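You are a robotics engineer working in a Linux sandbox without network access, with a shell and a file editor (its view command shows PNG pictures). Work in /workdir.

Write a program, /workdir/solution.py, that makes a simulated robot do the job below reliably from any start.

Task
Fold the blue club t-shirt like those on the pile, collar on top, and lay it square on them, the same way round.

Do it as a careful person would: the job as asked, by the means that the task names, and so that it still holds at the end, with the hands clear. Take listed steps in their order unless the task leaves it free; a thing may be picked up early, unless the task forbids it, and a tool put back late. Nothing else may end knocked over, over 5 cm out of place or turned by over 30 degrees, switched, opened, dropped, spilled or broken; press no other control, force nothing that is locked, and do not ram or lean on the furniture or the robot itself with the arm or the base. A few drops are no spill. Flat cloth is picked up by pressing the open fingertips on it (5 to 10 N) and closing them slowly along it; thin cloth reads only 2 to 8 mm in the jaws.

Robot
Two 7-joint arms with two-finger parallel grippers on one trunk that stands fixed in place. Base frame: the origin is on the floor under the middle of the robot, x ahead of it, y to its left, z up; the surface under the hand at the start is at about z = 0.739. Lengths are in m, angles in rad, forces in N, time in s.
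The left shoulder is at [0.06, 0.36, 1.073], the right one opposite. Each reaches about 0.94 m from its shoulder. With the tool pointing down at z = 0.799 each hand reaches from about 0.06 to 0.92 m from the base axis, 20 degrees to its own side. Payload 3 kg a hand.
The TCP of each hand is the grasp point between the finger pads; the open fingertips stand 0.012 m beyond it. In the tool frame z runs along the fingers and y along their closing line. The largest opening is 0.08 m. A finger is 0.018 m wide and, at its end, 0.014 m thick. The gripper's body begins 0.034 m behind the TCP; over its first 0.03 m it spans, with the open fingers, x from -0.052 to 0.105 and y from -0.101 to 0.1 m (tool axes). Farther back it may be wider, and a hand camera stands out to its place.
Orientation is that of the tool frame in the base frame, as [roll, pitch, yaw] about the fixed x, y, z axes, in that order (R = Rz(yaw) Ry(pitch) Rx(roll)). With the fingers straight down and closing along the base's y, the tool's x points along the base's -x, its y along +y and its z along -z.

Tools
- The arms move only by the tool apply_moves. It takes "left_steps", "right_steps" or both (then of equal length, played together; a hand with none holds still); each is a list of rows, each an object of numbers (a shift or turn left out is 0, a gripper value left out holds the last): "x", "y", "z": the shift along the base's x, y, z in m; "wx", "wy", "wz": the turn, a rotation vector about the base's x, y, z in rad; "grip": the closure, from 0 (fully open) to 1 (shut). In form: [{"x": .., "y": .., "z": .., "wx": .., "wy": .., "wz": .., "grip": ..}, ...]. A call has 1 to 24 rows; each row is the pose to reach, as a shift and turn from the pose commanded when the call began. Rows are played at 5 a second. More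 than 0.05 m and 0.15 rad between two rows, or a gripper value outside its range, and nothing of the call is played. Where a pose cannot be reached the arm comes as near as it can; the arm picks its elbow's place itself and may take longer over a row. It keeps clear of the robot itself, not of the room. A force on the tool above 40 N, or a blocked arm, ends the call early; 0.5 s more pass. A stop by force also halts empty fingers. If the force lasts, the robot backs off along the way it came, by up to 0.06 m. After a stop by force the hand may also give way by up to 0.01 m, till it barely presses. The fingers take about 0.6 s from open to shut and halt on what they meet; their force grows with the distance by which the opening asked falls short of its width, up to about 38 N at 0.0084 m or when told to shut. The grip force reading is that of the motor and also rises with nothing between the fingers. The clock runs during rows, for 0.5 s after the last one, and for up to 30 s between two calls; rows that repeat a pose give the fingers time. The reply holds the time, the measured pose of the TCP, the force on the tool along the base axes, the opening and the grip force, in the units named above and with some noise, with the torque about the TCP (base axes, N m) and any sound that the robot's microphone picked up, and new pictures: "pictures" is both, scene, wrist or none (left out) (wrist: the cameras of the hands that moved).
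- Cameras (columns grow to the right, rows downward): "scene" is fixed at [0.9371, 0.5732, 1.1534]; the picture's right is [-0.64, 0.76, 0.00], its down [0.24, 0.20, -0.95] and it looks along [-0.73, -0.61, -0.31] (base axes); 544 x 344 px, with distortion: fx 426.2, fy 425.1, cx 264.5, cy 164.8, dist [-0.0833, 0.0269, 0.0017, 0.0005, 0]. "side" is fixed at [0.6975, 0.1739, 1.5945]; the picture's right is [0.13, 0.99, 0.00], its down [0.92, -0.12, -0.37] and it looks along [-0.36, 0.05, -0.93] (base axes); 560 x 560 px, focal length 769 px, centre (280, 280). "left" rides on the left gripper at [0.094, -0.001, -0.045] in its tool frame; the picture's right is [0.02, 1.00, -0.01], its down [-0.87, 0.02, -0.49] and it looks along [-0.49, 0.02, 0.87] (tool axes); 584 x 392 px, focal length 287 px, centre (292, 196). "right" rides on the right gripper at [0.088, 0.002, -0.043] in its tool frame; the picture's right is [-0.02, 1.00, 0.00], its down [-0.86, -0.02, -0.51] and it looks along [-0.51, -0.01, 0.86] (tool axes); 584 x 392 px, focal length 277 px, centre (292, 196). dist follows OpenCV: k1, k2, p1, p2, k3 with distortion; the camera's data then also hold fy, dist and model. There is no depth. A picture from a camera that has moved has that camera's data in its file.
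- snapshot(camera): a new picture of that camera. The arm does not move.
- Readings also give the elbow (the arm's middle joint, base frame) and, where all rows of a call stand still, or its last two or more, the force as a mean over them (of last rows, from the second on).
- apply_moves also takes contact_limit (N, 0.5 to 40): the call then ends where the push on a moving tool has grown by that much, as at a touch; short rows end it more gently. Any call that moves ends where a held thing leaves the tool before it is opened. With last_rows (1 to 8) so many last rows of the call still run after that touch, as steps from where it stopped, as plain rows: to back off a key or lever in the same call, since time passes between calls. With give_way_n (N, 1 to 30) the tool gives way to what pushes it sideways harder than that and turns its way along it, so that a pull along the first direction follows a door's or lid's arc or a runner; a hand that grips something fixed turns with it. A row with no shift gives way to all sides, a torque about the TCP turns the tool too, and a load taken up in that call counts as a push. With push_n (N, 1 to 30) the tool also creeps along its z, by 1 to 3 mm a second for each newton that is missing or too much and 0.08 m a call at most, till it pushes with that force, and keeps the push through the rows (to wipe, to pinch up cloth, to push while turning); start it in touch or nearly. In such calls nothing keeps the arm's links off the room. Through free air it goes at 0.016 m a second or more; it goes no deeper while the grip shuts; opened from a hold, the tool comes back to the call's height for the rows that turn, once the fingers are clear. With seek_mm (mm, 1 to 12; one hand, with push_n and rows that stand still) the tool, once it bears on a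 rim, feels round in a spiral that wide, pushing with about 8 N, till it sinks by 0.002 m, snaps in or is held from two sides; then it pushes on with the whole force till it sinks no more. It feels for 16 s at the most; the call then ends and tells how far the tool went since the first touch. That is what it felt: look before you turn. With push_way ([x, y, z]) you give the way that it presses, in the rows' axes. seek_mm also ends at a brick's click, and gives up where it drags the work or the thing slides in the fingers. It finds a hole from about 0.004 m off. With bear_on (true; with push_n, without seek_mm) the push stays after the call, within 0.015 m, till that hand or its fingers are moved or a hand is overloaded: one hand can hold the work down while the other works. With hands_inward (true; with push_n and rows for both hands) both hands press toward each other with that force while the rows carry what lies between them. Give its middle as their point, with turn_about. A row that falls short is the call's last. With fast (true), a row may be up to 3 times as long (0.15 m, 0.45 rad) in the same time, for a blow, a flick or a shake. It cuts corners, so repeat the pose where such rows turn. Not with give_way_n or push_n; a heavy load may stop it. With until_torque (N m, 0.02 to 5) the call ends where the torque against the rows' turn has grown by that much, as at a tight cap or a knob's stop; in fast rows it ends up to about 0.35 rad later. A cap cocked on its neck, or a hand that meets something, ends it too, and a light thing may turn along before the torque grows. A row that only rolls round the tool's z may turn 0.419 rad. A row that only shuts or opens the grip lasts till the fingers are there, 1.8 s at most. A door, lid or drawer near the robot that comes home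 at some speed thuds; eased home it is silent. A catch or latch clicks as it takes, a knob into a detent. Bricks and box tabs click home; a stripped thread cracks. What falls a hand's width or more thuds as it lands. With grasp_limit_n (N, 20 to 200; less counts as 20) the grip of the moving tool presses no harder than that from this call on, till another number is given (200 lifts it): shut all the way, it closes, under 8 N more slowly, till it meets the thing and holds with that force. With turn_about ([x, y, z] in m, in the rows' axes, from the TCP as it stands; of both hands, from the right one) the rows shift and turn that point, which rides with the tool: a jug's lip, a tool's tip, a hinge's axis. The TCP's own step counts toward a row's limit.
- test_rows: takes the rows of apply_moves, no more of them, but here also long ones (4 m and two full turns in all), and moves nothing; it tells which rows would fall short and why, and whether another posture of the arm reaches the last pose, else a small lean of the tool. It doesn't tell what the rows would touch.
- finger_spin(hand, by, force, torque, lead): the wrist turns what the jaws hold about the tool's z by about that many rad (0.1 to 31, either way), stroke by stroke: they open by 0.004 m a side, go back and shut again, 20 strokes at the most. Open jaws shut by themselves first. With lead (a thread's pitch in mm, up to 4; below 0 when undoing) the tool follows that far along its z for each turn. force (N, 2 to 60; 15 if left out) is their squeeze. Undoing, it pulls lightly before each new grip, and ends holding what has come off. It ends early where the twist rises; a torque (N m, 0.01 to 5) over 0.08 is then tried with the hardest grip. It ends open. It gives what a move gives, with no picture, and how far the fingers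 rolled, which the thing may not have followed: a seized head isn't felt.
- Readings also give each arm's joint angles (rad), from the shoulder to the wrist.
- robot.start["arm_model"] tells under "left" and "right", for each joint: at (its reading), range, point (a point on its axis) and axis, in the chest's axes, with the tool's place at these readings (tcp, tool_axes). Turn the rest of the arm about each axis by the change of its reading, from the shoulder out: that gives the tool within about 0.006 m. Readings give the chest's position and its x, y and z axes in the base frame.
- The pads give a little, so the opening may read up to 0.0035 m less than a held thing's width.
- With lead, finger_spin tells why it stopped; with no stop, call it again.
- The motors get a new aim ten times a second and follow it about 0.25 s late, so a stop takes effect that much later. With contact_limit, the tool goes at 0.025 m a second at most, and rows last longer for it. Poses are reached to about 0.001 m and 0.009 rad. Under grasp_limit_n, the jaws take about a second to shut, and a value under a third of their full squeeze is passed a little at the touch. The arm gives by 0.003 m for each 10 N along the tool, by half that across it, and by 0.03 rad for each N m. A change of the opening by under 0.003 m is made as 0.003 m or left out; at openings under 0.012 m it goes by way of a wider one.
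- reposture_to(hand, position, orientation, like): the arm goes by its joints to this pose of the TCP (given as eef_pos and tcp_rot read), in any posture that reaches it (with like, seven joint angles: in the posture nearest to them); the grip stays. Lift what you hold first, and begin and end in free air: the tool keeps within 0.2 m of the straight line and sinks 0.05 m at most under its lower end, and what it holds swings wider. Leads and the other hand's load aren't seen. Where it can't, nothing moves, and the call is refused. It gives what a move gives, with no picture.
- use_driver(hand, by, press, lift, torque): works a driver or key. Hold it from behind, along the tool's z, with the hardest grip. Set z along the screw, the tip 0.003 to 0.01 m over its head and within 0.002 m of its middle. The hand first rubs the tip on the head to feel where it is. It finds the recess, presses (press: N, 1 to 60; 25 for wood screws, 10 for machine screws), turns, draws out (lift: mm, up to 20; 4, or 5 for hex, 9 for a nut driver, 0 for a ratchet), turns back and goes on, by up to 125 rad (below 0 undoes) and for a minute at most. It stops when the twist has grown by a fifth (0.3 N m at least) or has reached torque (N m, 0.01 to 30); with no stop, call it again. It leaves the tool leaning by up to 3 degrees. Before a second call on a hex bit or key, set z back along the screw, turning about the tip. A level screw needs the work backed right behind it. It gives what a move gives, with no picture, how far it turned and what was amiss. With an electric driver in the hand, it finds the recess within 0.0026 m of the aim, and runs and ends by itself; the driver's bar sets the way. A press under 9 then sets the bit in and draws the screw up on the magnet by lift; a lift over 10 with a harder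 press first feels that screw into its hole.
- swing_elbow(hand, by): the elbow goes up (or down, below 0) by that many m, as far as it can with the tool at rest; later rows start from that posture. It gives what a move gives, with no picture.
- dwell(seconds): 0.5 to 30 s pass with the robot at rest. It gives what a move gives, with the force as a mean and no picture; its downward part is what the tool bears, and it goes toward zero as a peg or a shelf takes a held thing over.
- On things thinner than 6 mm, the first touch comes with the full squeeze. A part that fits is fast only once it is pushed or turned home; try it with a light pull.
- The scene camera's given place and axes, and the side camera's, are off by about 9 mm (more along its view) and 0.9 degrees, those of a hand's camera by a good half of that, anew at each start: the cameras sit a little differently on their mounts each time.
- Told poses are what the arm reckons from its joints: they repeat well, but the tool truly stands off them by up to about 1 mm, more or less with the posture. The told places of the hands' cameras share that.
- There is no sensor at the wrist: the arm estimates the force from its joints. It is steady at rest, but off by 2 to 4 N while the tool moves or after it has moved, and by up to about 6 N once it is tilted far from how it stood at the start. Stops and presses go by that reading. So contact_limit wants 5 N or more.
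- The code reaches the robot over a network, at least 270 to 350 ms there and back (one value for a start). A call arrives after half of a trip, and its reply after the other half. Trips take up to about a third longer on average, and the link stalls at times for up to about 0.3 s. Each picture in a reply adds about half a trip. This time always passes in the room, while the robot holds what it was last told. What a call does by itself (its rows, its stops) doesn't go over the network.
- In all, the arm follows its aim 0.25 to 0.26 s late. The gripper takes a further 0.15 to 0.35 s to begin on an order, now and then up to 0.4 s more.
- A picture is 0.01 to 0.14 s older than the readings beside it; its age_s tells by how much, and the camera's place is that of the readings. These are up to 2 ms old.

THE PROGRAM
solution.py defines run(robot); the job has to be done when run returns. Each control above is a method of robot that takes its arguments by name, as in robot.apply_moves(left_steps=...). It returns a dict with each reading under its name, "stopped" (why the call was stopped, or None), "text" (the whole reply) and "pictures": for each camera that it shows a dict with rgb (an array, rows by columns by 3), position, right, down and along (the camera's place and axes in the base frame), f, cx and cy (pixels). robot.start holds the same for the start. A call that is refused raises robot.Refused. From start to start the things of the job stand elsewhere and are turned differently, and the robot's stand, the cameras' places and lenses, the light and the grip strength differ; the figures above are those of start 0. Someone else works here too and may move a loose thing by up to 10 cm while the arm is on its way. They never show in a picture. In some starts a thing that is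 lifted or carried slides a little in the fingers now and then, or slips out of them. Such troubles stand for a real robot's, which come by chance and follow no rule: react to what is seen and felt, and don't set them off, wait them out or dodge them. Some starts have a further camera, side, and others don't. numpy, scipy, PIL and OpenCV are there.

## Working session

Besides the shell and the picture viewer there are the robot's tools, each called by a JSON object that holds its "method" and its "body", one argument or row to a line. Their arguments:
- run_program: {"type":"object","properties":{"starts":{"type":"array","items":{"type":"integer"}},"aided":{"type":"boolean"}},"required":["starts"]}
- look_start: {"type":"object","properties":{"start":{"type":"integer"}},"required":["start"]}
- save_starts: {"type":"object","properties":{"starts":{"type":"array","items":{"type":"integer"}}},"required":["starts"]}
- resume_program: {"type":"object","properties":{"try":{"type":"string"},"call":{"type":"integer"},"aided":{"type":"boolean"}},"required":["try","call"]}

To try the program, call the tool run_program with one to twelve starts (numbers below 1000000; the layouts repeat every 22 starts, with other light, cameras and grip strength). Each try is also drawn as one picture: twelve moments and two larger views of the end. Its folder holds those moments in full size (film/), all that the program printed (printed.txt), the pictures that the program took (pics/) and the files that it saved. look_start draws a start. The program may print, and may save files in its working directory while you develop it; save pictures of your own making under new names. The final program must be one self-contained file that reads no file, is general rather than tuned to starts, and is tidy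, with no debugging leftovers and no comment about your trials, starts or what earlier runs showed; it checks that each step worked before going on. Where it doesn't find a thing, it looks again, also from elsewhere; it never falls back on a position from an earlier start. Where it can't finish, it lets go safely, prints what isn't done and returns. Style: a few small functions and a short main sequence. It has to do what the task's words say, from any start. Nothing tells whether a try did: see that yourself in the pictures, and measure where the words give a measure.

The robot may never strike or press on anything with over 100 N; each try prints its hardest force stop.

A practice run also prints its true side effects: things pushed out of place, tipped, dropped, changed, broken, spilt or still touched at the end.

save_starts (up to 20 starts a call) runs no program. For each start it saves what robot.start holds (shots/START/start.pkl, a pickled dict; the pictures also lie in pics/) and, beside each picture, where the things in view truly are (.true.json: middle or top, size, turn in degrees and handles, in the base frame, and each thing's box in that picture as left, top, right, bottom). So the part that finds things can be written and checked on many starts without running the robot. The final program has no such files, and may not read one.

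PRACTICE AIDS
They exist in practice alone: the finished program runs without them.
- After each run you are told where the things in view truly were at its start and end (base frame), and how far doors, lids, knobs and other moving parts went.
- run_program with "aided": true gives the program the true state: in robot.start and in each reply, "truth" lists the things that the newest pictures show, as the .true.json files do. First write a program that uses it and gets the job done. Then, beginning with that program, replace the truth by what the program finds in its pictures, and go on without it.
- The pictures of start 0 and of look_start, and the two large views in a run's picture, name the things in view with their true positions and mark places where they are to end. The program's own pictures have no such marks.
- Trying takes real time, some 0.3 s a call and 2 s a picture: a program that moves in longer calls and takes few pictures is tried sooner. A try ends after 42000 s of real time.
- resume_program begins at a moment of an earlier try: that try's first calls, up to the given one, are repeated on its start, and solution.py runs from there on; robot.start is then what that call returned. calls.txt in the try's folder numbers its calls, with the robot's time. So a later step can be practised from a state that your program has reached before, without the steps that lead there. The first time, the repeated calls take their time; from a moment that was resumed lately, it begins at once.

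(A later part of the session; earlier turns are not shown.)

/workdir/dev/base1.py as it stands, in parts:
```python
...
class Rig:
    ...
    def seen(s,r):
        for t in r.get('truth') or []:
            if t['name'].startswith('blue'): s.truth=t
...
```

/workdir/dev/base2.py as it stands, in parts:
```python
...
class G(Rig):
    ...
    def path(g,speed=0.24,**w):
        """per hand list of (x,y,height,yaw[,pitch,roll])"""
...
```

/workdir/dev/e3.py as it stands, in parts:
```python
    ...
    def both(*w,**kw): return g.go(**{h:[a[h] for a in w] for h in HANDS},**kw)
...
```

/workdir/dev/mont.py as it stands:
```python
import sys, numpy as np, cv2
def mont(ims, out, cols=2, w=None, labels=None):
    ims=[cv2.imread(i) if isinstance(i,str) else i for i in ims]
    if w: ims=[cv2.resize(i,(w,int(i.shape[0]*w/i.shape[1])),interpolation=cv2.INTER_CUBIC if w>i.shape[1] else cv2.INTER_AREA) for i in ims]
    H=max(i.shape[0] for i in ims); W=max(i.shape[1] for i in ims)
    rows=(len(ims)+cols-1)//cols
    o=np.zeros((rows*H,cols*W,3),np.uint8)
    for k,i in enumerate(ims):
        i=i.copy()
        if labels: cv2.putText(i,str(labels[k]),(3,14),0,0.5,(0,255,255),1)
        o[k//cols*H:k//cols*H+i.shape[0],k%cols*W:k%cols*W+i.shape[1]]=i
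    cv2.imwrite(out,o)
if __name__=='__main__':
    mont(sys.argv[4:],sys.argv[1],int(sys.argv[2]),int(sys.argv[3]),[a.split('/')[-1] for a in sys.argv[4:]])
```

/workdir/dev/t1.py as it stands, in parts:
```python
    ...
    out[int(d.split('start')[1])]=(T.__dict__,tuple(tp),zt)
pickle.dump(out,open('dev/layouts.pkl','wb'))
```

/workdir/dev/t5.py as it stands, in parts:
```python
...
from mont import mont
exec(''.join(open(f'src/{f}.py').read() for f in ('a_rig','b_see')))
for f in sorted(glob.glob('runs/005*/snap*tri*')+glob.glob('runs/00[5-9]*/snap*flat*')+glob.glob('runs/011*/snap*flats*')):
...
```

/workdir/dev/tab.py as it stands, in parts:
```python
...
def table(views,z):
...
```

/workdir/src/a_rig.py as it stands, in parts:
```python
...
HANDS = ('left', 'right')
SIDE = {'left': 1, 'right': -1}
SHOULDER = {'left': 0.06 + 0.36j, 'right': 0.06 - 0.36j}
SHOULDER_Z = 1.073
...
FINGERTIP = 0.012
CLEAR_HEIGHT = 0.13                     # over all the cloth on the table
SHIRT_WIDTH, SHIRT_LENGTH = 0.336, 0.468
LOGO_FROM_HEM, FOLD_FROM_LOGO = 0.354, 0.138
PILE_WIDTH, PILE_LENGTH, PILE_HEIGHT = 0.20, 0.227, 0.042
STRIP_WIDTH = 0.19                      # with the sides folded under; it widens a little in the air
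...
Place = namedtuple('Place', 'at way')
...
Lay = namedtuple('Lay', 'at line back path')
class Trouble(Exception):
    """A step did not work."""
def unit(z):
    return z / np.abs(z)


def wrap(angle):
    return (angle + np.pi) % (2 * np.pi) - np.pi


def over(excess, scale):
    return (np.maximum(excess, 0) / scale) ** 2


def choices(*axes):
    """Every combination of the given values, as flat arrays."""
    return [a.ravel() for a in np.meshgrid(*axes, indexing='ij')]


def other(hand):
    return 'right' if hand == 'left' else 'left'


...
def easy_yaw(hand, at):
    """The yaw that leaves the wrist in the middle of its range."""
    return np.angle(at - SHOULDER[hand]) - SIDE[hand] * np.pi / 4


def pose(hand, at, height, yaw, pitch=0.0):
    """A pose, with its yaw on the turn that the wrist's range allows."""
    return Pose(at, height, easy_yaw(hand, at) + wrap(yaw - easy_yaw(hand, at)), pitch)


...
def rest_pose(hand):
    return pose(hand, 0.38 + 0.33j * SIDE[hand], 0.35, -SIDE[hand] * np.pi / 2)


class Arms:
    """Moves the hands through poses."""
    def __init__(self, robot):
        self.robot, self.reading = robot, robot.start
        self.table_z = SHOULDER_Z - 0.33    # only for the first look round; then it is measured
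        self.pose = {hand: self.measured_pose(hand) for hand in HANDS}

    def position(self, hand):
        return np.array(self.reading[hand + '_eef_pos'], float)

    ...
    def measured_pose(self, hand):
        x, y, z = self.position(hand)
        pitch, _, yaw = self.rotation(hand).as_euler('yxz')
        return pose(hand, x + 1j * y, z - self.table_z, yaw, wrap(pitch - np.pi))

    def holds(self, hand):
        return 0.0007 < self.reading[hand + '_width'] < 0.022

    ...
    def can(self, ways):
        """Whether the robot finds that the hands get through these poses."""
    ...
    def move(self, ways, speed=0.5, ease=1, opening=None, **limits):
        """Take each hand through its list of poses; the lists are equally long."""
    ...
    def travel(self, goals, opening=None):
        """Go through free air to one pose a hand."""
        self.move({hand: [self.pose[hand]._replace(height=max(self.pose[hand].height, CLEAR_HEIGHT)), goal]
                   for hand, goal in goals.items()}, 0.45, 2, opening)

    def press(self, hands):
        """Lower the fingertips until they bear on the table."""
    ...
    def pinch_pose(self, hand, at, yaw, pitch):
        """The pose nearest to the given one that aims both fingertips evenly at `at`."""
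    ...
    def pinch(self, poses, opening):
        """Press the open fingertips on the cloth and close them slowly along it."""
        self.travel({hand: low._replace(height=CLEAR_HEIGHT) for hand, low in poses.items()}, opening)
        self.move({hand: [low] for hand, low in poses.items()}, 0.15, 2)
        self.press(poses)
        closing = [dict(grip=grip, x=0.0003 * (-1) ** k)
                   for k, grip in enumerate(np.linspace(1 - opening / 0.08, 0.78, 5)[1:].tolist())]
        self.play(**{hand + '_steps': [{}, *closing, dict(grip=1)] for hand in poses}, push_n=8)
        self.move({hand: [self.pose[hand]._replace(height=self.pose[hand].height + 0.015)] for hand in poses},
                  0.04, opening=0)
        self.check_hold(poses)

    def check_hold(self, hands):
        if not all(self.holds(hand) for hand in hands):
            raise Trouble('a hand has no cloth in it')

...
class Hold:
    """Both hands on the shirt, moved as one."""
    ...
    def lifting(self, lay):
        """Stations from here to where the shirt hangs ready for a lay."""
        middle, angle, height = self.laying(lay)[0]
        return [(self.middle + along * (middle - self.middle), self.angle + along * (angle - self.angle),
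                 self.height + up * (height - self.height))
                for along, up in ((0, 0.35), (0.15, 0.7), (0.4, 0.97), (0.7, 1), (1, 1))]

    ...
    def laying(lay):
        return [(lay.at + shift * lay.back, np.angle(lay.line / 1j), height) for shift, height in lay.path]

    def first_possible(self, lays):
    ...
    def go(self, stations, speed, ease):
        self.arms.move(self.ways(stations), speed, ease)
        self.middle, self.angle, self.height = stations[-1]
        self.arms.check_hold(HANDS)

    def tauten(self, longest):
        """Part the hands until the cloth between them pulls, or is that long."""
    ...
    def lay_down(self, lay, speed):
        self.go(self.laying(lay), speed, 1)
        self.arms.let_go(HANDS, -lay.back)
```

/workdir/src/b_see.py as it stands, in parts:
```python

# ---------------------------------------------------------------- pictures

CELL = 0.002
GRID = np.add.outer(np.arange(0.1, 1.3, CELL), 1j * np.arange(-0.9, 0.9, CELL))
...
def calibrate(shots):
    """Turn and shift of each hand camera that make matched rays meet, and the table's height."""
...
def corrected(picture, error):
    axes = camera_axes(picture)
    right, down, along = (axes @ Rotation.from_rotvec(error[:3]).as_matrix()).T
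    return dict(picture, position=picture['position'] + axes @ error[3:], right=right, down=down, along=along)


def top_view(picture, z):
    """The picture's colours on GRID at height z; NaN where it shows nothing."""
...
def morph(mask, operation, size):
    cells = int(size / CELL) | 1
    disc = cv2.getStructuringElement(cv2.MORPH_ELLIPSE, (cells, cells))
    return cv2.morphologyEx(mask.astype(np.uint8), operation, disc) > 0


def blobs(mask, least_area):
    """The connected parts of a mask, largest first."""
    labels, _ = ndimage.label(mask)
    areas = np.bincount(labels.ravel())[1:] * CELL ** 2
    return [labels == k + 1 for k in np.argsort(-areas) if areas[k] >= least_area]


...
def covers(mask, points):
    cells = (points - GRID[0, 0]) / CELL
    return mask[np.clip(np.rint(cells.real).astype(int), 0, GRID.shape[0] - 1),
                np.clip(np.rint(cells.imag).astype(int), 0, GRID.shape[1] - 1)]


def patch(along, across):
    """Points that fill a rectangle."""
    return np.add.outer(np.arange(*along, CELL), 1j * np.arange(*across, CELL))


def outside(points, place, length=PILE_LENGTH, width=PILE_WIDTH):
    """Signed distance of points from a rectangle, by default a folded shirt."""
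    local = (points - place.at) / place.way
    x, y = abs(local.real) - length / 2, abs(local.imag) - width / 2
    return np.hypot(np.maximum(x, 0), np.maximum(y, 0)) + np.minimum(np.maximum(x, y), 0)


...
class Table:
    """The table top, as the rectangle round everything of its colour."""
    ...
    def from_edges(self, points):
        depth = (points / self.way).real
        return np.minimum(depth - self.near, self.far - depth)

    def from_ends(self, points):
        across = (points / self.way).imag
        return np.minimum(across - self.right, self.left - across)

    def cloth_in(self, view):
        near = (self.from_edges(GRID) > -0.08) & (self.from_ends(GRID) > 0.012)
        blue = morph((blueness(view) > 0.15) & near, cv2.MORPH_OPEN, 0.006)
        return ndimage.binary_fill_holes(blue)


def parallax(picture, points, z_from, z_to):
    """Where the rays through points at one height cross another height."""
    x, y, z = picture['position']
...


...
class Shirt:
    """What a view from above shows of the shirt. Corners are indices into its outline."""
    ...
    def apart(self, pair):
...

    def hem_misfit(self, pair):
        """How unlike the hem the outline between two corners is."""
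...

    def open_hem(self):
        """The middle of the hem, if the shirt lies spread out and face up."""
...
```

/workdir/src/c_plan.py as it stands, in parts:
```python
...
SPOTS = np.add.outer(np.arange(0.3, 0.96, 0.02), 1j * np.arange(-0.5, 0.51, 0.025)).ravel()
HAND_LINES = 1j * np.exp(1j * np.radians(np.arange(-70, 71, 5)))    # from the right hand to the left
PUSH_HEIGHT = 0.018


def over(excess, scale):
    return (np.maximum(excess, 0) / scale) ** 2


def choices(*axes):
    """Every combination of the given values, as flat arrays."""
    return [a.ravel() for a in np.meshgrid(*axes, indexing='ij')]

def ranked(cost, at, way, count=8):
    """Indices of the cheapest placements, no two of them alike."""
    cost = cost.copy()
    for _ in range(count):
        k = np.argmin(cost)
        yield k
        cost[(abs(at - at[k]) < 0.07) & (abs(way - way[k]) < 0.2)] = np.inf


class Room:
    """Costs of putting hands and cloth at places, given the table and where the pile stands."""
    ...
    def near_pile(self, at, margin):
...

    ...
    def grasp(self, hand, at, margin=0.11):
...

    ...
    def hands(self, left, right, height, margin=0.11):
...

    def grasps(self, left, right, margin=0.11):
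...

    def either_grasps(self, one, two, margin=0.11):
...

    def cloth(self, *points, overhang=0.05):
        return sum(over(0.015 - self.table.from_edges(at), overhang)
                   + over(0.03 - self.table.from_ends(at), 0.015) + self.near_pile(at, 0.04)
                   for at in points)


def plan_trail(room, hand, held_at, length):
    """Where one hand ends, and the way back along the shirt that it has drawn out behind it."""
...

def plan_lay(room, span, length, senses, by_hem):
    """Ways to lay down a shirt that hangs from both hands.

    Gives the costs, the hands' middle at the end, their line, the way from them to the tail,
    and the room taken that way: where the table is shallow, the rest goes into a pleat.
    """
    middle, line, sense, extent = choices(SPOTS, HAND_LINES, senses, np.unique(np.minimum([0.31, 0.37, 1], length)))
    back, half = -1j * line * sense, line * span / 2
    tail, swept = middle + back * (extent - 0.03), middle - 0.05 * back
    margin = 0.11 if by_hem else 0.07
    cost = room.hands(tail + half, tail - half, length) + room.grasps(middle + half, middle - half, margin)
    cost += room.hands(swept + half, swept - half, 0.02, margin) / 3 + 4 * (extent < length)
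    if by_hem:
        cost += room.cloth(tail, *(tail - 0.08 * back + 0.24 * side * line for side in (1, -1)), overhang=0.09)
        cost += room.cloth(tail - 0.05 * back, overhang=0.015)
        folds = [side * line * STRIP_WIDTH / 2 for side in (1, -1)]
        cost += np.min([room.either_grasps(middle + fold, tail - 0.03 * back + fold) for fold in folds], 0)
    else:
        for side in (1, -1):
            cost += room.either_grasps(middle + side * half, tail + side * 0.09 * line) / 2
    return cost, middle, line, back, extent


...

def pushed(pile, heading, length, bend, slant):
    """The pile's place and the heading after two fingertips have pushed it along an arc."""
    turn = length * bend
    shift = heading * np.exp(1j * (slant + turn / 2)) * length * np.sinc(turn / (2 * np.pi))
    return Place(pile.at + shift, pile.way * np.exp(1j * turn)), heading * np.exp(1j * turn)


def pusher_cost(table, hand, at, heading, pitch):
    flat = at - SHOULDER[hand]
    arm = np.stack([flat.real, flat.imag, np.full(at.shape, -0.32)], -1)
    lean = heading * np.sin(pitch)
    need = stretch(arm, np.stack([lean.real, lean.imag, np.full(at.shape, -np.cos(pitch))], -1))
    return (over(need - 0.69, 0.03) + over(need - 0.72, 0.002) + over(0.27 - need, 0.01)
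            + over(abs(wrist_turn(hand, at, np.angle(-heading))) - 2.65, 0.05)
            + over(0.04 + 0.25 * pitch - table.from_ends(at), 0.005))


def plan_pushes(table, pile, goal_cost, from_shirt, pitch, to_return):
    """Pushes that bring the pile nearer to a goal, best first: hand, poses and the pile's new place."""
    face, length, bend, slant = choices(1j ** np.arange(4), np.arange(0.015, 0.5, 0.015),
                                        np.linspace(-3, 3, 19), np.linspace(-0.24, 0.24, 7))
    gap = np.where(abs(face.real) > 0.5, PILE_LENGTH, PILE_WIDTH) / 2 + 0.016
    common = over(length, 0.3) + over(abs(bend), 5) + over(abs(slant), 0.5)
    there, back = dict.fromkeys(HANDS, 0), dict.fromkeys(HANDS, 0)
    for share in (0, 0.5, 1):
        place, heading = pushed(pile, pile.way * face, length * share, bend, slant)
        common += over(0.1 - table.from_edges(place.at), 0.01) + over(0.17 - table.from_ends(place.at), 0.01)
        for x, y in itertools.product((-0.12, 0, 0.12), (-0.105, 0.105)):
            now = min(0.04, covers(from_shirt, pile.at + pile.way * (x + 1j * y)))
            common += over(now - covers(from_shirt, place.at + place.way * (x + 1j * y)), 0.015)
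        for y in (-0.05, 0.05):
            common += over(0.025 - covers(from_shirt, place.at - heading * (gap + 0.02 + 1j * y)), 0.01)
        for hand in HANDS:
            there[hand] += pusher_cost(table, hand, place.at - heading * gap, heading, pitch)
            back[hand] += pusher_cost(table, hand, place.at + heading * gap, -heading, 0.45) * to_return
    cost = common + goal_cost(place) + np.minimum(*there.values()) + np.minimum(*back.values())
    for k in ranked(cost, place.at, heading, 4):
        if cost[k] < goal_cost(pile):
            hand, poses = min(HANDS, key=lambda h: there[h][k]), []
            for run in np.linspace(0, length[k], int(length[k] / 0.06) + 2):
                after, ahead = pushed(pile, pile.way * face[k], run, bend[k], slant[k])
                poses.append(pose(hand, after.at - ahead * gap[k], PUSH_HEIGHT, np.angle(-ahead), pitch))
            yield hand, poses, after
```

```bash
cd /workdir && python3 - <<'F'
c=open('src/c_plan.py').read()
c=c[:c.index('def over(')]+c[c.index('def ranked('):]
i=c.index('def plan_lay('); j=c.index('def pushed(')
c=c[:i]+'''def flat_path(length, extent):
    """Stations that lay hanging cloth flat; what is longer than `extent` goes into a pleat."""
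    return ((0, length + 0.06), (0.03, length - 0.03), (extent - 0.15, length - extent + 0.135),
            (extent - 0.15, 0.134), (extent - 0.07, 0.05), (extent - 0.03, 0.02))


def plan_lays(room, span, senses, strips=None):
    """Ways to lay flat a shirt that hangs from both hands; given `strips`, it hangs by its hem."""
    length = np.interp(span, [0.36, 0.48, 0.55], [SHIRT_LENGTH, 0.43, 0.36])
    middle, line, sense, extent = choices(SPOTS, HAND_LINES, senses, np.unique(np.minimum([0.33, 0.39, 1], length)))
    back, half = -1j * line * sense, line * span / 2
    tail, swept = middle + back * (extent - 0.03), middle - 0.05 * back
    margin = 0.11 if strips else 0.08
    cost = room.hands(tail + half, tail - half, length) + room.grasps(middle + half, middle - half, margin)
    cost += room.hands(swept + half, swept - half, 0.02, margin) / 3 + 10 * (extent < length)
    if strips:
        cost += room.cloth(tail, *(tail - 0.1 * back + 0.24 * side * line for side in (1, -1)), overhang=0.09)
        cost += room.cloth(*(tail - 0.03 * back + 0.12 * side * line for side in (1, -1)), overhang=0.015)
        cost += np.min([room.side_grasps(hand, tail + back * (0.5j * side * STRIP_WIDTH - 0.04),
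                                         middle + back * 0.5j * side * STRIP_WIDTH) + lays[0][0]
                        for (hand, side), lays in strips.items()], 0)
    else:
        for side in (1, -1):
            cost += room.either_grasps(middle + side * half, tail + side * 0.12 * line) / 2
    return [Lay(middle[k], line[k], back[k], flat_path(length, extent[k])) for k in ranked(cost, middle, back)]


def edge_grips(strip, width, pile):
    """Where the left and the right hand take the strip, to lay it the way the pile lies."""
    half = 1j * strip.way * np.sign(pile.way.real) * (width / 2 - 0.02)
    return strip.at + half, strip.at - half


def lay_on(pile):
    return Lay(pile.at - 0.098 * pile.way, 1j * pile.way * np.sign(pile.way.real), pile.way, HALVING_PATH)


def lay_on_cost(table, pile):
    """How hard it is for both hands to lay the shirt on a pile that stands there."""
    room, lay, cost = Room(table), lay_on(pile), 0
    for shift, height in (lay.path[0], (-0.05, lay.path[-1][1])):
        middle = lay.at + shift * lay.back
        cost = cost + room.hands(middle + 0.08 * lay.line, middle - 0.08 * lay.line, height)
    return cost


def pile_spots(table, home):
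    """For each stretch of the table, the best place to lay the shirt on the pile, with its cost."""
    at, turn = choices(SPOTS, np.linspace(-0.6, 0.6, 7))
    way = home.way * np.exp(1j * turn)
    cost = (lay_on_cost(table, Place(at, way)) + over(0.12 - table.from_edges(at), 0.01)
            + over(abs(at - home.at), 0.2) + over(abs(turn) - 2.5 * abs(at - home.at), 0.15))
    best = [np.where(at.imag == y, cost, np.inf).argmin() for y in np.unique(at.imag)]
    return [(cost[k], Place(at[k], way[k])) for k in best if cost[k] < cost.min() + 30]


def plan_side_folds(room, home, collar_hand, side):
    """Lays that fold both sides under, with their costs. The shirt is held along its given side."""
    middle, line = choices(SPOTS, HAND_LINES)
    way = line * SIDE[collar_hand]
    back, half = -1j * side * way, line * 0.2
    held = middle - back * STRIP_WIDTH / 2
    cost = room.hands(held - 0.03 * back + half, held - 0.03 * back - half, 0.02)
    for shift, height in (SIDES_OUT[0], SIDES_OUT[-1]):
        cost += room.hands(held + shift * back + half, held + shift * back - half, height) / 2
    rim = np.array([middle + way * (x + 1j * y) for x in (-0.24, -0.1, 0.1, 0.24) for y in (-0.1, 0.1)])
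    grips = np.array(edge_grips(Place(middle, way), STRIP_WIDTH, home))
    cost += room.cloth(*rim, overhang=0.015) + 2 * room.grasps(*grips)
    rest = cost < np.sort(cost)[3000]
    cost[~rest] = np.inf
    cost[rest] += np.min([own + Room(room.table, spot).near_pile(rim[:, rest], 0.05).sum(0)
                          + Room(room.table, spot).near_pile(grips[:, rest], 0.14).sum(0)
                          for own, spot in pile_spots(room.table, home)], 0)
    return [(cost[k], Lay(held[k], line[k], back[k], SIDES_OUT + SIDES_BACK)) for k in ranked(cost, middle, line)]


'''+c[j:]
c=c.replace('''    def cloth(self,''','''    def side_grasps(self, collar_hand, shoulder, hem):
        return self.grasps(*(shoulder, hem)[::SIDE[collar_hand]])

    def cloth(self,''')
c=c.replace("abs(wrist_turn(hand, at, np.angle(-heading))) - 2.65","abs(wrap(np.angle(-heading) - easy_yaw(hand, at))) - 2.65")
c=c.replace("PUSH_HEIGHT = 0.018\n","""PUSH_HEIGHT = 0.018

# Held along one side, the shirt is first drawn out over its far sleeve, then laid back over it;
# the near sleeve hangs from the hands and ends underneath.
SIDES_OUT = ((-0.035, 0.385), (-0.015, 0.335), (0.175, 0.195), (0.255, 0.185))
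SIDES_BACK = ((0.18, 0.185), (0.10, 0.14), (0.04, 0.06), (0.018, 0.022))
HALVING_PATH = tuple((shift, PILE_HEIGHT + height)
                     for shift, height in ((0.245, 0.27), (0.235, 0.23), (0.015, 0.045), (0, 0.03)))
""")
open('src/c_plan.py','w').write(c)
F
cat > src/d_job.py <<'F'


# ---------------------------------------------------------------- looking

SURVEY = ((0.46, 0.28, 0.62, 0.0, 0.4), (0.56, 0.2, 0.38, 1.3, 0.1), (0.66, 0.25, 0.62, 3.0, 0.55))


class Scene:
    """The table, the pile and the shirt, as the hands' cameras show them."""

    def __init__(self, arms):
        self.arms = arms
        shots = [(hand, arms.robot.start['pictures'][hand]) for hand in HANDS]
        for x, y, height, yaw, pitch in SURVEY:
            arms.travel({hand: pose(hand, x + 1j * y * SIDE[hand], height, -yaw * SIDE[hand], pitch)
                         for hand in HANDS}, 0.08)
            shots += [(hand, self.snapshot(hand)) for hand in HANDS]
        self.errors, table_z = calibrate(shots)
        wide = [corrected(picture, self.errors[hand]) for hand, picture in shots[2:4] + shots[6:]]
        self.map_table(wide, table_z)
        self.map_table(wide, self.touch_table())
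        self.pile = self.home = self.find_pile([GRID[part].mean() for part in blobs(self.cloth, 0.01)], wide)
        loose = self.cloth & (outside(GRID, self.pile) > 0.06)
        self.shirt_at = GRID[loose].mean() if loose.any() else self.table.spots()[0]

    def snapshot(self, hand):
        return self.arms.robot.snapshot(camera=hand)['pictures'][hand]

    def map_table(self, pictures, table_z):
        self.arms.set_table(table_z)
        views = [top_view(picture, table_z) for picture in pictures]
        self.table = Table(views)
        self.cloth = np.any([self.table.cloth_in(view) for view in views], 0)

    def touch_table(self):
        """The table's height, felt at a bare place."""
        room, bare = Room(self.table), covers(distance_from(self.cloth), SPOTS)
        costs = {hand: room.grasp(hand, SPOTS) + over(0.16 - bare, 0.02)
                 + over(0.1 - self.table.from_edges(SPOTS), 0.02) for hand in HANDS}
        hand = min(HANDS, key=lambda h: costs[h].min())
        at = SPOTS[costs[hand].argmin()]
        above = pose(hand, at, CLEAR_HEIGHT, easy_yaw(hand, at))
        self.arms.travel({hand: above, other(hand): rest_pose(other(hand))}, 0.04)
        self.arms.move({hand: [above._replace(height=0.03)]}, 0.1)
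        self.arms.press([hand])
        return self.arms.position(hand)[2] - FINGERTIP

    def picture_of(self, at, height):
        """A picture from straight above a place, or as nearly so as an arm reaches."""
        hand = min(HANDS, key=lambda h: abs(at - SHOULDER[h]))
        out = at - SHOULDER[hand]
        radius = np.clip(abs(out) - 0.055, 0.36, 0.7)
        pitch = 0.52 + np.arctan2(abs(out) - 0.055 - radius, height + 0.085)
        eye = pose(hand, SHOULDER[hand] + radius * unit(out), height, np.angle(-out), pitch)
        self.arms.travel({hand: eye, other(hand): rest_pose(other(hand))}, 0.08)
        return corrected(self.snapshot(hand), self.errors[hand])

    def find_pile(self, guesses, pictures=()):
        """The pile's place, from a picture taken right above it."""
        def found(picture):
            return find_pile(picture, self.table, self.arms.table_z)

        hints = sorted(map(found, pictures), key=lambda hint: -hint[0])
        for at in [pile.at for _, pile in hints[:1] if pile] + guesses + self.table.spots():
            share, pile = found(self.picture_of(at, 0.4))
            if pile and abs(pile.at - at) > 0.1:
                share, pile = found(self.picture_of(pile.at, 0.4))
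            if share > 0.55:
                return pile
        raise Trouble('the pile was not found')

    def find_shirt(self):
        for at in [self.shirt_at] + self.table.spots():
            for last in (False, True):
                picture = self.picture_of(at, 0.58)
                view = top_view(picture, self.arms.table_z + 0.008)
                off_pile = np.minimum(outside(GRID, self.pile), outside(
                    parallax(picture, GRID, self.arms.table_z, self.arms.table_z + PILE_HEIGHT), self.pile))
                parts = blobs(morph(self.table.cloth_in(view) & (off_pile > 0.015), cv2.MORPH_OPEN, 0.01), 0.01)
                if not parts:
                    break
                at = self.shirt_at = GRID[parts[0]].mean()
                if last or not np.isnan(view[morph(parts[0], cv2.MORPH_DILATE, 0.08)]).any():
                    return Shirt(view, parts[0])
        raise Trouble('the shirt was not found')

    def room(self):
        return Room(self.table, self.pile)


# ---------------------------------------------------------------- handling

def push_pile(scene, goal_cost, shirt=None):
    """Slide the pile nearer to a goal with two fingertips; False if no push would help."""
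    arms = scene.arms
    from_shirt = distance_from(shirt.mask) if shirt else np.ones(GRID.shape)
    for hand, poses, after in plan_pushes(scene.table, scene.pile, goal_cost, from_shirt, bool(shirt)):
        before, behind = (p._replace(at=p.at + PUSH_RUN_UP * np.exp(1j * p.yaw)) for p in (poses[0], poses[-1]))
        above = before._replace(height=CLEAR_HEIGHT)
        arms.travel({other(hand): rest_pose(other(hand))})
        if arms.can({hand: [above, before, *poses]}):
            arms.travel({hand: above}, 0.08)
            arms.move({hand: [before._replace(height=0.065)]}, 0.15)
            arms.move({hand: [before]}, 0.05, contact_limit=10)
            scene.pile = after
            arms.move({hand: poses}, 0.1)
            arms.move({hand: [behind]}, 0.1)
            return True
    return False


def make_room(scene, shirt):
    """Slide the pile aside if it stands where the shirt has to be spread."""
    if abs(scene.pile.at.imag) < 0.37:
        side = np.sign(scene.home.at.imag)
        if push_pile(scene, lambda pile: over(0.47 - side * pile.at.imag, 0.06), shirt):
            scene.pile = scene.find_pile([scene.pile.at])


def draw_out(scene, hand):
    """Let the shirt hang from one hand, lay it down lengthwise and tell where it was let go."""
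    end, back = plan_trail(scene.room(), hand, scene.arms.pose[hand].at, 0.56)
    stations = [(scene.arms.pose[hand].at, 0.3), (end + 0.56 * back, 0.64), (end + 0.53 * back, 0.55), (end, 0.035)]
    scene.shirt_at = end + 0.26 * back
    poses = [pose(hand, at, height, easy_yaw(hand, at)) for at, height in stations]
    scene.arms.move({hand: poses[:2], other(hand): [rest_pose(other(hand))] * 2}, 0.3, 3)
    scene.arms.move({hand: poses[2:]}, 0.28, 2)
    scene.arms.let_go([hand], 0)
    return [end]


def pick_corner(scene, shirt, let_go):
    """Take the shirt by a sharp corner, far from where it was last held; tell by which hand."""
    worth = sum(8 * abs(shirt.ring - at) for at in let_go if len(let_go) == 1) - shirt.angle
    costs = {hand: 0.3 * scene.room().grasp(hand, shirt.grips, 0.08) - worth
             + sum(3 * (abs(shirt.grips - at) < 0.02) for at in scene.arms.misses) for hand in HANDS}
    hand = min(HANDS, key=lambda h: costs[h].min() + 0.3 * abs(shirt.grips[costs[h].argmin()] - SHOULDER[h]))
    at = shirt.grips[costs[hand].argmin()]
    scene.arms.travel({other(hand): rest_pose(other(hand))})
    scene.arms.pinch({hand: scene.arms.pinch_pose(hand, at, easy_yaw(hand, at), 0.0)}, 0.05)
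    return hand


def corner_pairs(scene, shirt, let_go):
    """Pairs of corners to spread the shirt by, best first."""
    def cost(pair):
        return min(shirt.hem_misfit(pair), 6) + 0.3 * scene.room().either_grasps(*shirt.grips[list(pair)])

    def double_area(three):
        a, b, c = shirt.ring[list(three)]
        return abs(((b - a) * (c - a).conjugate()).imag)

    pairs = [pair for pair in shirt.pairs() if shirt.hem_misfit(pair) < (4 if shirt.area > 0.11 else 2)]
    if len(let_go) == 1:
        pairs += sorted((pair for pair in shirt.pairs() if shirt.apart(pair) > 0.5), key=shirt.apart)[-1:]
    elif len(let_go) == 2 and len(shirt.corners) > 2:
        three = max(itertools.combinations(shirt.corners, 3), key=double_area)
        pairs += [pair for pair in itertools.combinations(three, 2) if double_area(three) > 0.11
                  and abs(shirt.ring[list(pair), None] - let_go).min(1).max() > 0.13]
    return sorted(pairs, key=cost)


def side_fold_plans(scene):
    return {(hand, side): plan_side_folds(scene.room(), scene.home, hand, side) for hand in HANDS for side in (1, -1)}


def spread(scene, shirt, pair):
    """Hang the shirt by two corners and lay it flat; tell where it was let go, if it could be reached."""
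    room, grips = scene.room(), shirt.grips[list(pair)]
    left, right = min((grips, grips[::-1]), key=lambda g: room.grasps(*g))
    hold, senses, strips = Hold(scene.arms, left, right, -0.12), (1, -1), None
    if shirt.hem_misfit(pair) < 4:
        as_it_lies = np.sign(((left - right) / (shirt.middle - hold.middle)).imag)
        senses, strips = (as_it_lies if shirt.face_up else -as_it_lies,), side_fold_plans(scene)
    lay, span = hold.first_possible(plan_lays(room, hold.span, senses, strips)), hold.span
    if not lay:
        return []
    scene.arms.pinch(hold.pinches, 0.04)
    hold.go(hold.lifting(lay), 0.3, 3)
    hold.tauten(SHIRT_WIDTH - 0.026 if strips and shirt.area > 0.11 else 0.56)
    if hold.span > span + 0.04:
        lay = hold.first_possible(plan_lays(room, hold.span, (1, -1))) or lay
        hold.go(hold.lifting(lay), 0.3, 3)
    scene.shirt_at = lay.at + 0.17 * lay.back
    hold.lay_down(lay, 0.2)
    return [lay.at + side * lay.line * hold.span / 2 for side in (1, -1)]


def fold_sides(scene, shirt, hem):
    """Fold both sides of the spread shirt under; False if the hands cannot take it where it lies."""
    options = []
    for (hand, side), lays in side_fold_plans(scene).items():
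        fold = 0.5j * side * STRIP_WIDTH
        grips = shirt.logo.at + shirt.logo.way * (0.063 + fold), hem.at + hem.way * (0.028 + fold)
        options.append((scene.room().side_grasps(hand, *grips) + lays[0][0], grips[::SIDE[hand]], lays))
    for _, grips, lays in sorted(options, key=lambda option: option[0])[:2]:
        hold = Hold(scene.arms, *grips, 0.0)
        lay = hold.first_possible(lay for _, lay in lays)
        if lay:
            scene.arms.pinch(hold.pinches, 0.034)
            hold.go(hold.lifting(lay), 0.22, 3)
            hold.tauten(LOGO_FROM_HEM + 0.043)
            scene.shirt_at = lay.at + 0.1 * lay.back
            hold.go(hold.laying(lay._replace(path=SIDES_OUT)), 0.15, 1)
            hold.lay_down(lay._replace(path=SIDES_BACK), 0.15)
            return True
    return False


def halve_onto_pile(scene, shirt):
    """Take the strip across its middle, so that it hangs doubled, and lay it on the pile."""
    grips = edge_grips(*shirt.strip(), scene.home)

    def awkward(pile):
        return lay_on_cost(scene.table, pile) + sum(Room(scene.table, pile).near_pile(at, 0.13) for at in grips)

    scene.pile = scene.find_pile([scene.pile.at])
    for enough in (2.5, 6, 10):
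        if awkward(scene.pile) > enough and push_pile(scene, awkward, shirt):
            scene.pile = scene.find_pile([scene.pile.at])
    strip = scene.find_shirt().strip()
    hold = strip and Hold(scene.arms, *edge_grips(*strip, scene.home), -0.36)
    lay = hold and hold.first_possible([lay_on(scene.pile)])
    if lay:
        scene.arms.pinch(hold.pinches, 0.05)
        hold.go(hold.lifting(lay), 0.2, 3)
        hold.lay_down(lay, 0.15)
    return bool(lay)


def put_down(scene):
    """After a step that failed: lay down what a hand still holds, and open both."""
    arms = scene.arms
    holding = [hand for hand in HANDS if arms.holds(hand)]
    if holding:
        free = other(holding[0])
        arms.move({free: [arms.pose[free]] * 4}, 0.2, opening=0.05)
        arms.travel({free: rest_pose(free)})
        return draw_out(scene, holding[0])
    return []


def work_on_shirt(scene):
    """Look at the shirt and do what brings it on, until it lies on the pile."""
    let_go, spreads = [], 0
    for _ in range(30):
        shirt = scene.find_shirt()
        try:
            if shirt.strip() and halve_onto_pile(scene, shirt):
                return
            make_room(scene, shirt)
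            hem = shirt.open_hem()
            if hem and fold_sides(scene, shirt, hem):
                let_go, spreads = [], 0
                continue
            pairs = corner_pairs(scene, shirt, let_go) if spreads < 6 else []
            spread_at = next(filter(None, (spread(scene, shirt, pair) for pair in pairs)), None)
            spreads = spreads + 1 if spread_at else 0
            let_go = spread_at or draw_out(scene, pick_corner(scene, shirt, let_go))
        except Trouble as trouble:
            print('Trying again:', trouble)
            let_go = put_down(scene)
    raise Trouble('the shirt would not be folded')


def return_pile(scene):
    def astray(pile):
        return over(abs(pile.at - scene.home.at), 0.01) + over(abs(pile.way - scene.home.way), 0.08)

    for _ in range(5):
        scene.pile = scene.find_pile([scene.pile.at])
        if astray(scene.pile) < 8 or not push_pile(scene, astray):
            return


def run(robot):
    arms = Arms(robot)
    try:
        scene = Scene(arms)
        work_on_shirt(scene)
        return_pile(scene)
    except Trouble as trouble:
        print('Not done:', trouble)
    arms.travel({hand: rest_pose(hand) for hand in HANDS}, 0.08)
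F
python3 - <<'F'
a=open('/workdir/src/a_rig.py').read()
a=a.replace('''        self.table_z = SHOULDER_Z - 0.33    # only for the first look round; then it is measured
        self.pose = {hand: self.measured_pose(hand) for hand in HANDS}
''','''        self.misses = []                    # where a pinch has just found no cloth
        self.set_table(SHOULDER_Z - 0.33)   # only for the first look round; then it is measured

    def set_table(self, z):
        self.table_z = z
        self.pose = {hand: self.measured_pose(hand) for hand in HANDS}
''')
a=a.replace('''        self.check_hold(poses)
''','''        missed = [low.at for hand, low in poses.items() if not self.holds(hand)]
        self.misses = self.misses + missed if missed else []
        self.check_hold(poses)
''')
open('/workdir/src/a_rig.py','w').write(a)
b=open('/workdir/src/b_see.py').read()
b=b.replace('''def patch(''','''def distance_from(mask):
    return ndimage.distance_transform_edt(~mask) * CELL


def patch(''')
b=b.replace('''    def cloth_in(''','''    def spots(self):
        """Places from above which all of it is seen."""
        return [self.way * (self.near + 0.28 + 1j * y) for y in np.linspace(self.right + 0.33, self.left - 0.33, 3)]

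    def cloth_in(''')
b=b.replace('-2.1j','-2.17j')
open('/workdir/src/b_see.py','w').write(b)
c=open('/workdir/src/c_plan.py').read()
c=c.replace("from_shirt, pitch, to_return):","from_shirt, to_return):").replace("    face, length, bend, slant = choices","    pitch = 0.05 if to_return else LOADED_PITCH\n    face, length, bend, slant = choices").replace("-heading, 0.45)","-heading, LOADED_PITCH)")
c=c.replace("PUSH_HEIGHT = 0.018\n","PUSH_HEIGHT, PUSH_RUN_UP = 0.018, 0.03\nLOADED_PITCH = 0.5                      # keeps the pushing hand's camera over the shirt on the pile\n")
c=c.replace('''    return ((0, length + 0.06), (0.03, length - 0.03), (extent - 0.15, length - extent + 0.135),
            (extent - 0.15, 0.134), (extent - 0.07, 0.05), (extent - 0.03, 0.02))''','''    return ((extent - 0.03, length + 0.06), (extent - 0.06, length - 0.03), (0.12, length - extent + 0.135),
            (0.115, 0.13), (0.04, 0.05), (0, 0.02))''')
open('/workdir/src/c_plan.py','w').write(c)
F
cat > dev/t3.py <<'F'
import pickle,glob,time,sys
sys.path.insert(0,'dev')
from mont import mont
exec(''.join(open(f'src/{f}.py').read() for f in ('a_rig','b_see','c_plan')))
ims=[];lab=[];r=0.004
def px(z): return (int((0.8-z.imag)/r),int((1.15-z.real)/r))
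def rect(im,p,l,w,c):
    cv2.polylines(im,[np.array([px(p.at+p.way*(a*l/2+1j*b*w/2)) for a,b in ((1,1),(1.2,0),(1,-1),(-1,-1),(-1,1))])],True,c,1)
far=np.ones(GRID.shape)
for k,(td,tp,zt) in pickle.load(open('dev/layouts.pkl','rb')).items():
    T=Table.__new__(Table); T.__dict__=td; home=Place(*tp); t0=time.time()
    im=np.zeros((250,400,3),'u1'); im[cv2.resize(((T.from_edges(GRID)>0)&(T.from_ends(GRID)>0))[25:525,50:850][::-1,::-1].astype('u1'),(400,250))>0]=(50,60,70)
    pile=home
    if abs(home.at.imag)<0.37:
        p=list(plan_pushes(T,home,lambda q:over(0.47-abs(q.at.imag),0.06),far,1)); pile=p[0][2] if p else home
    room=Room(T,pile); rect(im,home,.227,.2,(255,100,0)); rect(im,pile,.227,.2,(255,200,200))
    strips={(h,s):plan_side_folds(room,home,h,s) for h in HANDS for s in (1,-1)}
    msg=[k,[round(float(l[0][0]),1) for l in strips.values()]]
    for s,col in ((1,(0,255,0)),(-1,(0,0,255))):
        lay=plan_lays(room,0.31,(s,),strips)[0]; E=lay.path[0][0]+0.03; rect(im,Place(lay.at+lay.back*(E/2-.02),lay.back),E,.336,col)
        best=[]
        for (ch,side),l in strips.items():
            hp=lay.at+side*1j*lay.back*.095; g=room.side_grasps(ch,hp+lay.back*(E-.07),hp)
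            best.append((g+l[0][0],g,Place(l[0][1].at+l[0][1].back*.095,l[0][1].line*SIDE[ch])))
        t,g,st=min(best,key=lambda x:x[0]); rect(im,st,.47,.19,(0,255,255) if s>0 else (0,150,255))
        grips=edge_grips(st,0.19,home); aw=lambda q:lay_on_cost(T,q)+sum(Room(T,q).near_pile(a,0.13) for a in grips)
        q=pile;n=0
        for en in (2.5,6,10):
            if aw(q)>en:
                p=list(plan_pushes(T,q,aw,np.maximum(outside(GRID,st,.47,.2),0),1))
                if p: q=p[0][2];n+=1
        if s>0: rect(im,q,.227,.2,(255,0,255))
        a=aw(q); astray=lambda p:over(abs(p.at-home.at),0.01)+over(abs(p.way-home.way),0.08); m=0
        for _ in range(5):
            if astray(q)<8: break
            p=list(plan_pushes(T,q,astray,far,0))
            if p: q=p[0][2]; m+=1
        msg.append('| lay%+d E%.2f A%d pinch %.1f strip %.1f pushes %d awk %.1f back %d %.1f'%(s,E,np.degrees(np.angle(lay.line/1j)),g,t-g,n,a,m,astray(q)))
    print(*msg,round(time.time()-t0,1)); ims.append(im); lab.append(k)
mont(ims,'v/m.png',4,None,lab)
F
python3 dev/t3.py
```

```text
0 [2.9, 2.3, 5.0, 4.9] | lay+1 E0.47 A20 pinch 2.7 strip 2.3 pushes 1 awk 0.3 back 1 1.8 | lay-1 E0.47 A-20 pinch 1.8 strip 2.9 pushes 1 awk 0.1 back 2 0.0 0.7
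1 [5.0, 4.5, 5.0, 5.4] | lay+1 E0.47 A20 pinch 2.4 strip 5.0 pushes 1 awk 1.5 back 1 0.0 | lay-1 E0.47 A-20 pinch 2.2 strip 5.0 pushes 1 awk 1.5 back 1 0.0 0.6
2 [3.9, 3.4, 4.8, 4.6] | lay+1 E0.47 A10 pinch 4.4 strip 3.4 pushes 1 awk 0.7 back 1 0.0 | lay-1 E0.47 A-20 pinch 2.3 strip 3.9 pushes 1 awk 0.7 back 1 0.0 0.6
3 [3.5, 3.0, 4.8, 4.6] | lay+1 E0.47 A10 pinch 5.7 strip 3.5 pushes 1 awk 0.2 back 1 0.0 | lay-1 E0.47 A-10 pinch 4.9 strip 3.5 pushes 1 awk 0.2 back 1 0.0 0.6
4 [3.4, 2.6, 4.5, 4.2] | lay+1 E0.47 A14 pinch 3.6 strip 2.6 pushes 1 awk 4.4 back 1 3.8 | lay-1 E0.47 A-20 pinch 1.8 strip 3.4 pushes 1 awk 3.7 back 1 3.2 0.6
5 [5.5, 4.9, 7.4, 7.3] | lay+1 E0.47 A25 pinch 1.7 strip 5.5 pushes 1 awk 3.6 back 2 3.6 | lay-1 E0.47 A-10 pinch 4.1 strip 4.9 pushes 1 awk 4.5 back 2 3.4 0.7
6 [6.9, 7.3, 15.8, 14.7] | lay+1 E0.33 A5 pinch 7.0 strip 6.9 pushes 1 awk 2.3 back 1 0.0 | lay-1 E0.33 A-10 pinch 5.2 strip 6.9 pushes 1 awk 2.3 back 1 0.0 0.6
7 [3.3, 2.6, 4.7, 4.0] | lay+1 E0.47 A14 pinch 3.9 strip 3.3 pushes 1 awk 0.3 back 1 0.2 | lay-1 E0.47 A-10 pinch 4.7 strip 2.6 pushes 1 awk 0.4 back 1 0.2 0.7
8 [2.8, 2.2, 4.8, 4.3] | lay+1 E0.47 A10 pinch 3.9 strip 2.2 pushes 1 awk 0.0 back 2 0.8 | lay-1 E0.47 A-20 pinch 1.8 strip 2.8 pushes 1 awk 0.0 back 2 0.8 0.8
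9 [2.7, 2.1, 4.3, 3.9] | lay+1 E0.47 A14 pinch 3.1 strip 2.1 pushes 1 awk 0.0 back 1 4.2 | lay-1 E0.47 A-20 pinch 1.8 strip 2.7 pushes 1 awk 0.1 back 1 3.7 0.7
10 [5.5, 5.1, 8.5, 7.5] | lay+1 E0.47 A10 pinch 6.0 strip 5.5 pushes 1 awk 0.5 back 1 0.0 | lay-1 E0.47 A-10 pinch 5.5 strip 5.5 pushes 1 awk 0.5 back 1 0.0 0.6
11 [8.6, 9.0, 17.6, 16.4] | lay+1 E0.33 A5 pinch 7.4 strip 8.6 pushes 1 awk 2.2 back 1 0.1 | lay-1 E0.33 A-5 pinch 6.7 strip 8.6 pushes 1 awk 2.2 back 1 0.1 0.6
12 [4.2, 3.5, 5.6, 5.1] | lay+1 E0.47 A14 pinch 3.9 strip 4.2 pushes 1 awk 0.4 back 1 0.0 | lay-1 E0.47 A-14 pinch 4.4 strip 4.2 pushes 1 awk 0.4 back 1 0.0 0.6
13 [3.9, 3.1, 5.1, 4.9] | lay+1 E0.47 A14 pinch 3.6 strip 3.1 pushes 1 awk 0.0 back 1 0.0 | lay-1 E0.47 A-20 pinch 1.8 strip 3.9 pushes 1 awk 0.2 back 1 0.0 0.6
14 [4.8, 4.1, 7.5, 7.3] | lay+1 E0.47 A14 pinch 4.1 strip 4.1 pushes 1 awk 0.3 back 4 6.8 | lay-1 E0.47 A-20 pinch 1.7 strip 4.8 pushes 1 awk 0.2 back 5 4.7 0.8
15 [4.7, 3.9, 5.3, 5.1] | lay+1 E0.47 A20 pinch 2.8 strip 3.9 pushes 1 awk 0.7 back 1 0.0 | lay-1 E0.47 A-20 pinch 2.2 strip 4.7 pushes 1 awk 0.7 back 1 0.0 0.6
16 [2.6, 2.0, 4.7, 5.6] | lay+1 E0.47 A14 pinch 3.6 strip 2.0 pushes 1 awk 0.0 back 1 0.0 | lay-1 E0.47 A-20 pinch 1.8 strip 2.6 pushes 1 awk 0.0 back 1 0.1 0.6
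17 [3.5, 2.8, 5.4, 5.0] | lay+1 E0.47 A14 pinch 4.1 strip 2.8 pushes 1 awk 0.2 back 2 1.9 | lay-1 E0.47 A-20 pinch 1.7 strip 3.5 pushes 1 awk 0.0 back 2 5.0 0.7
18 [3.1, 2.5, 4.0, 3.9] | lay+1 E0.47 A20 pinch 2.8 strip 2.5 pushes 1 awk 0.2 back 1 3.4 | lay-1 E0.47 A-20 pinch 1.8 strip 3.1 pushes 1 awk 0.2 back 1 3.4 0.6
19 [9.0, 9.5, 17.8, 16.9] | lay+1 E0.33 A5 pinch 7.4 strip 9.0 pushes 1 awk 3.0 back 1 0.0 | lay-1 E0.33 A-5 pinch 6.4 strip 9.0 pushes 1 awk 3.0 back 1 0.0 0.6
20 [4.3, 3.9, 5.6, 5.3] | lay+1 E0.47 A-14 pinch 3.9 strip 5.3 pushes 1 awk 3.7 back 1 0.0 | lay-1 E0.47 A14 pinch 3.5 strip 5.3 pushes 1 awk 3.7 back 1 0.0 0.6
21 [4.6, 3.8, 7.0, 7.2] | lay+1 E0.47 A14 pinch 3.5 strip 4.6 pushes 1 awk 0.8 back 1 0.0 | lay-1 E0.47 A-20 pinch 2.0 strip 4.6 pushes 1 awk 0.8 back 1 0.0 0.6
24 [4.2, 3.4, 5.1, 5.2] | lay+1 E0.47 A20 pinch 2.8 strip 3.4 pushes 1 awk 0.3 back 1 0.0 | lay-1 E0.47 A-14 pinch 3.6 strip 3.4 pushes 1 awk 0.3 back 1 0.0 0.6
```

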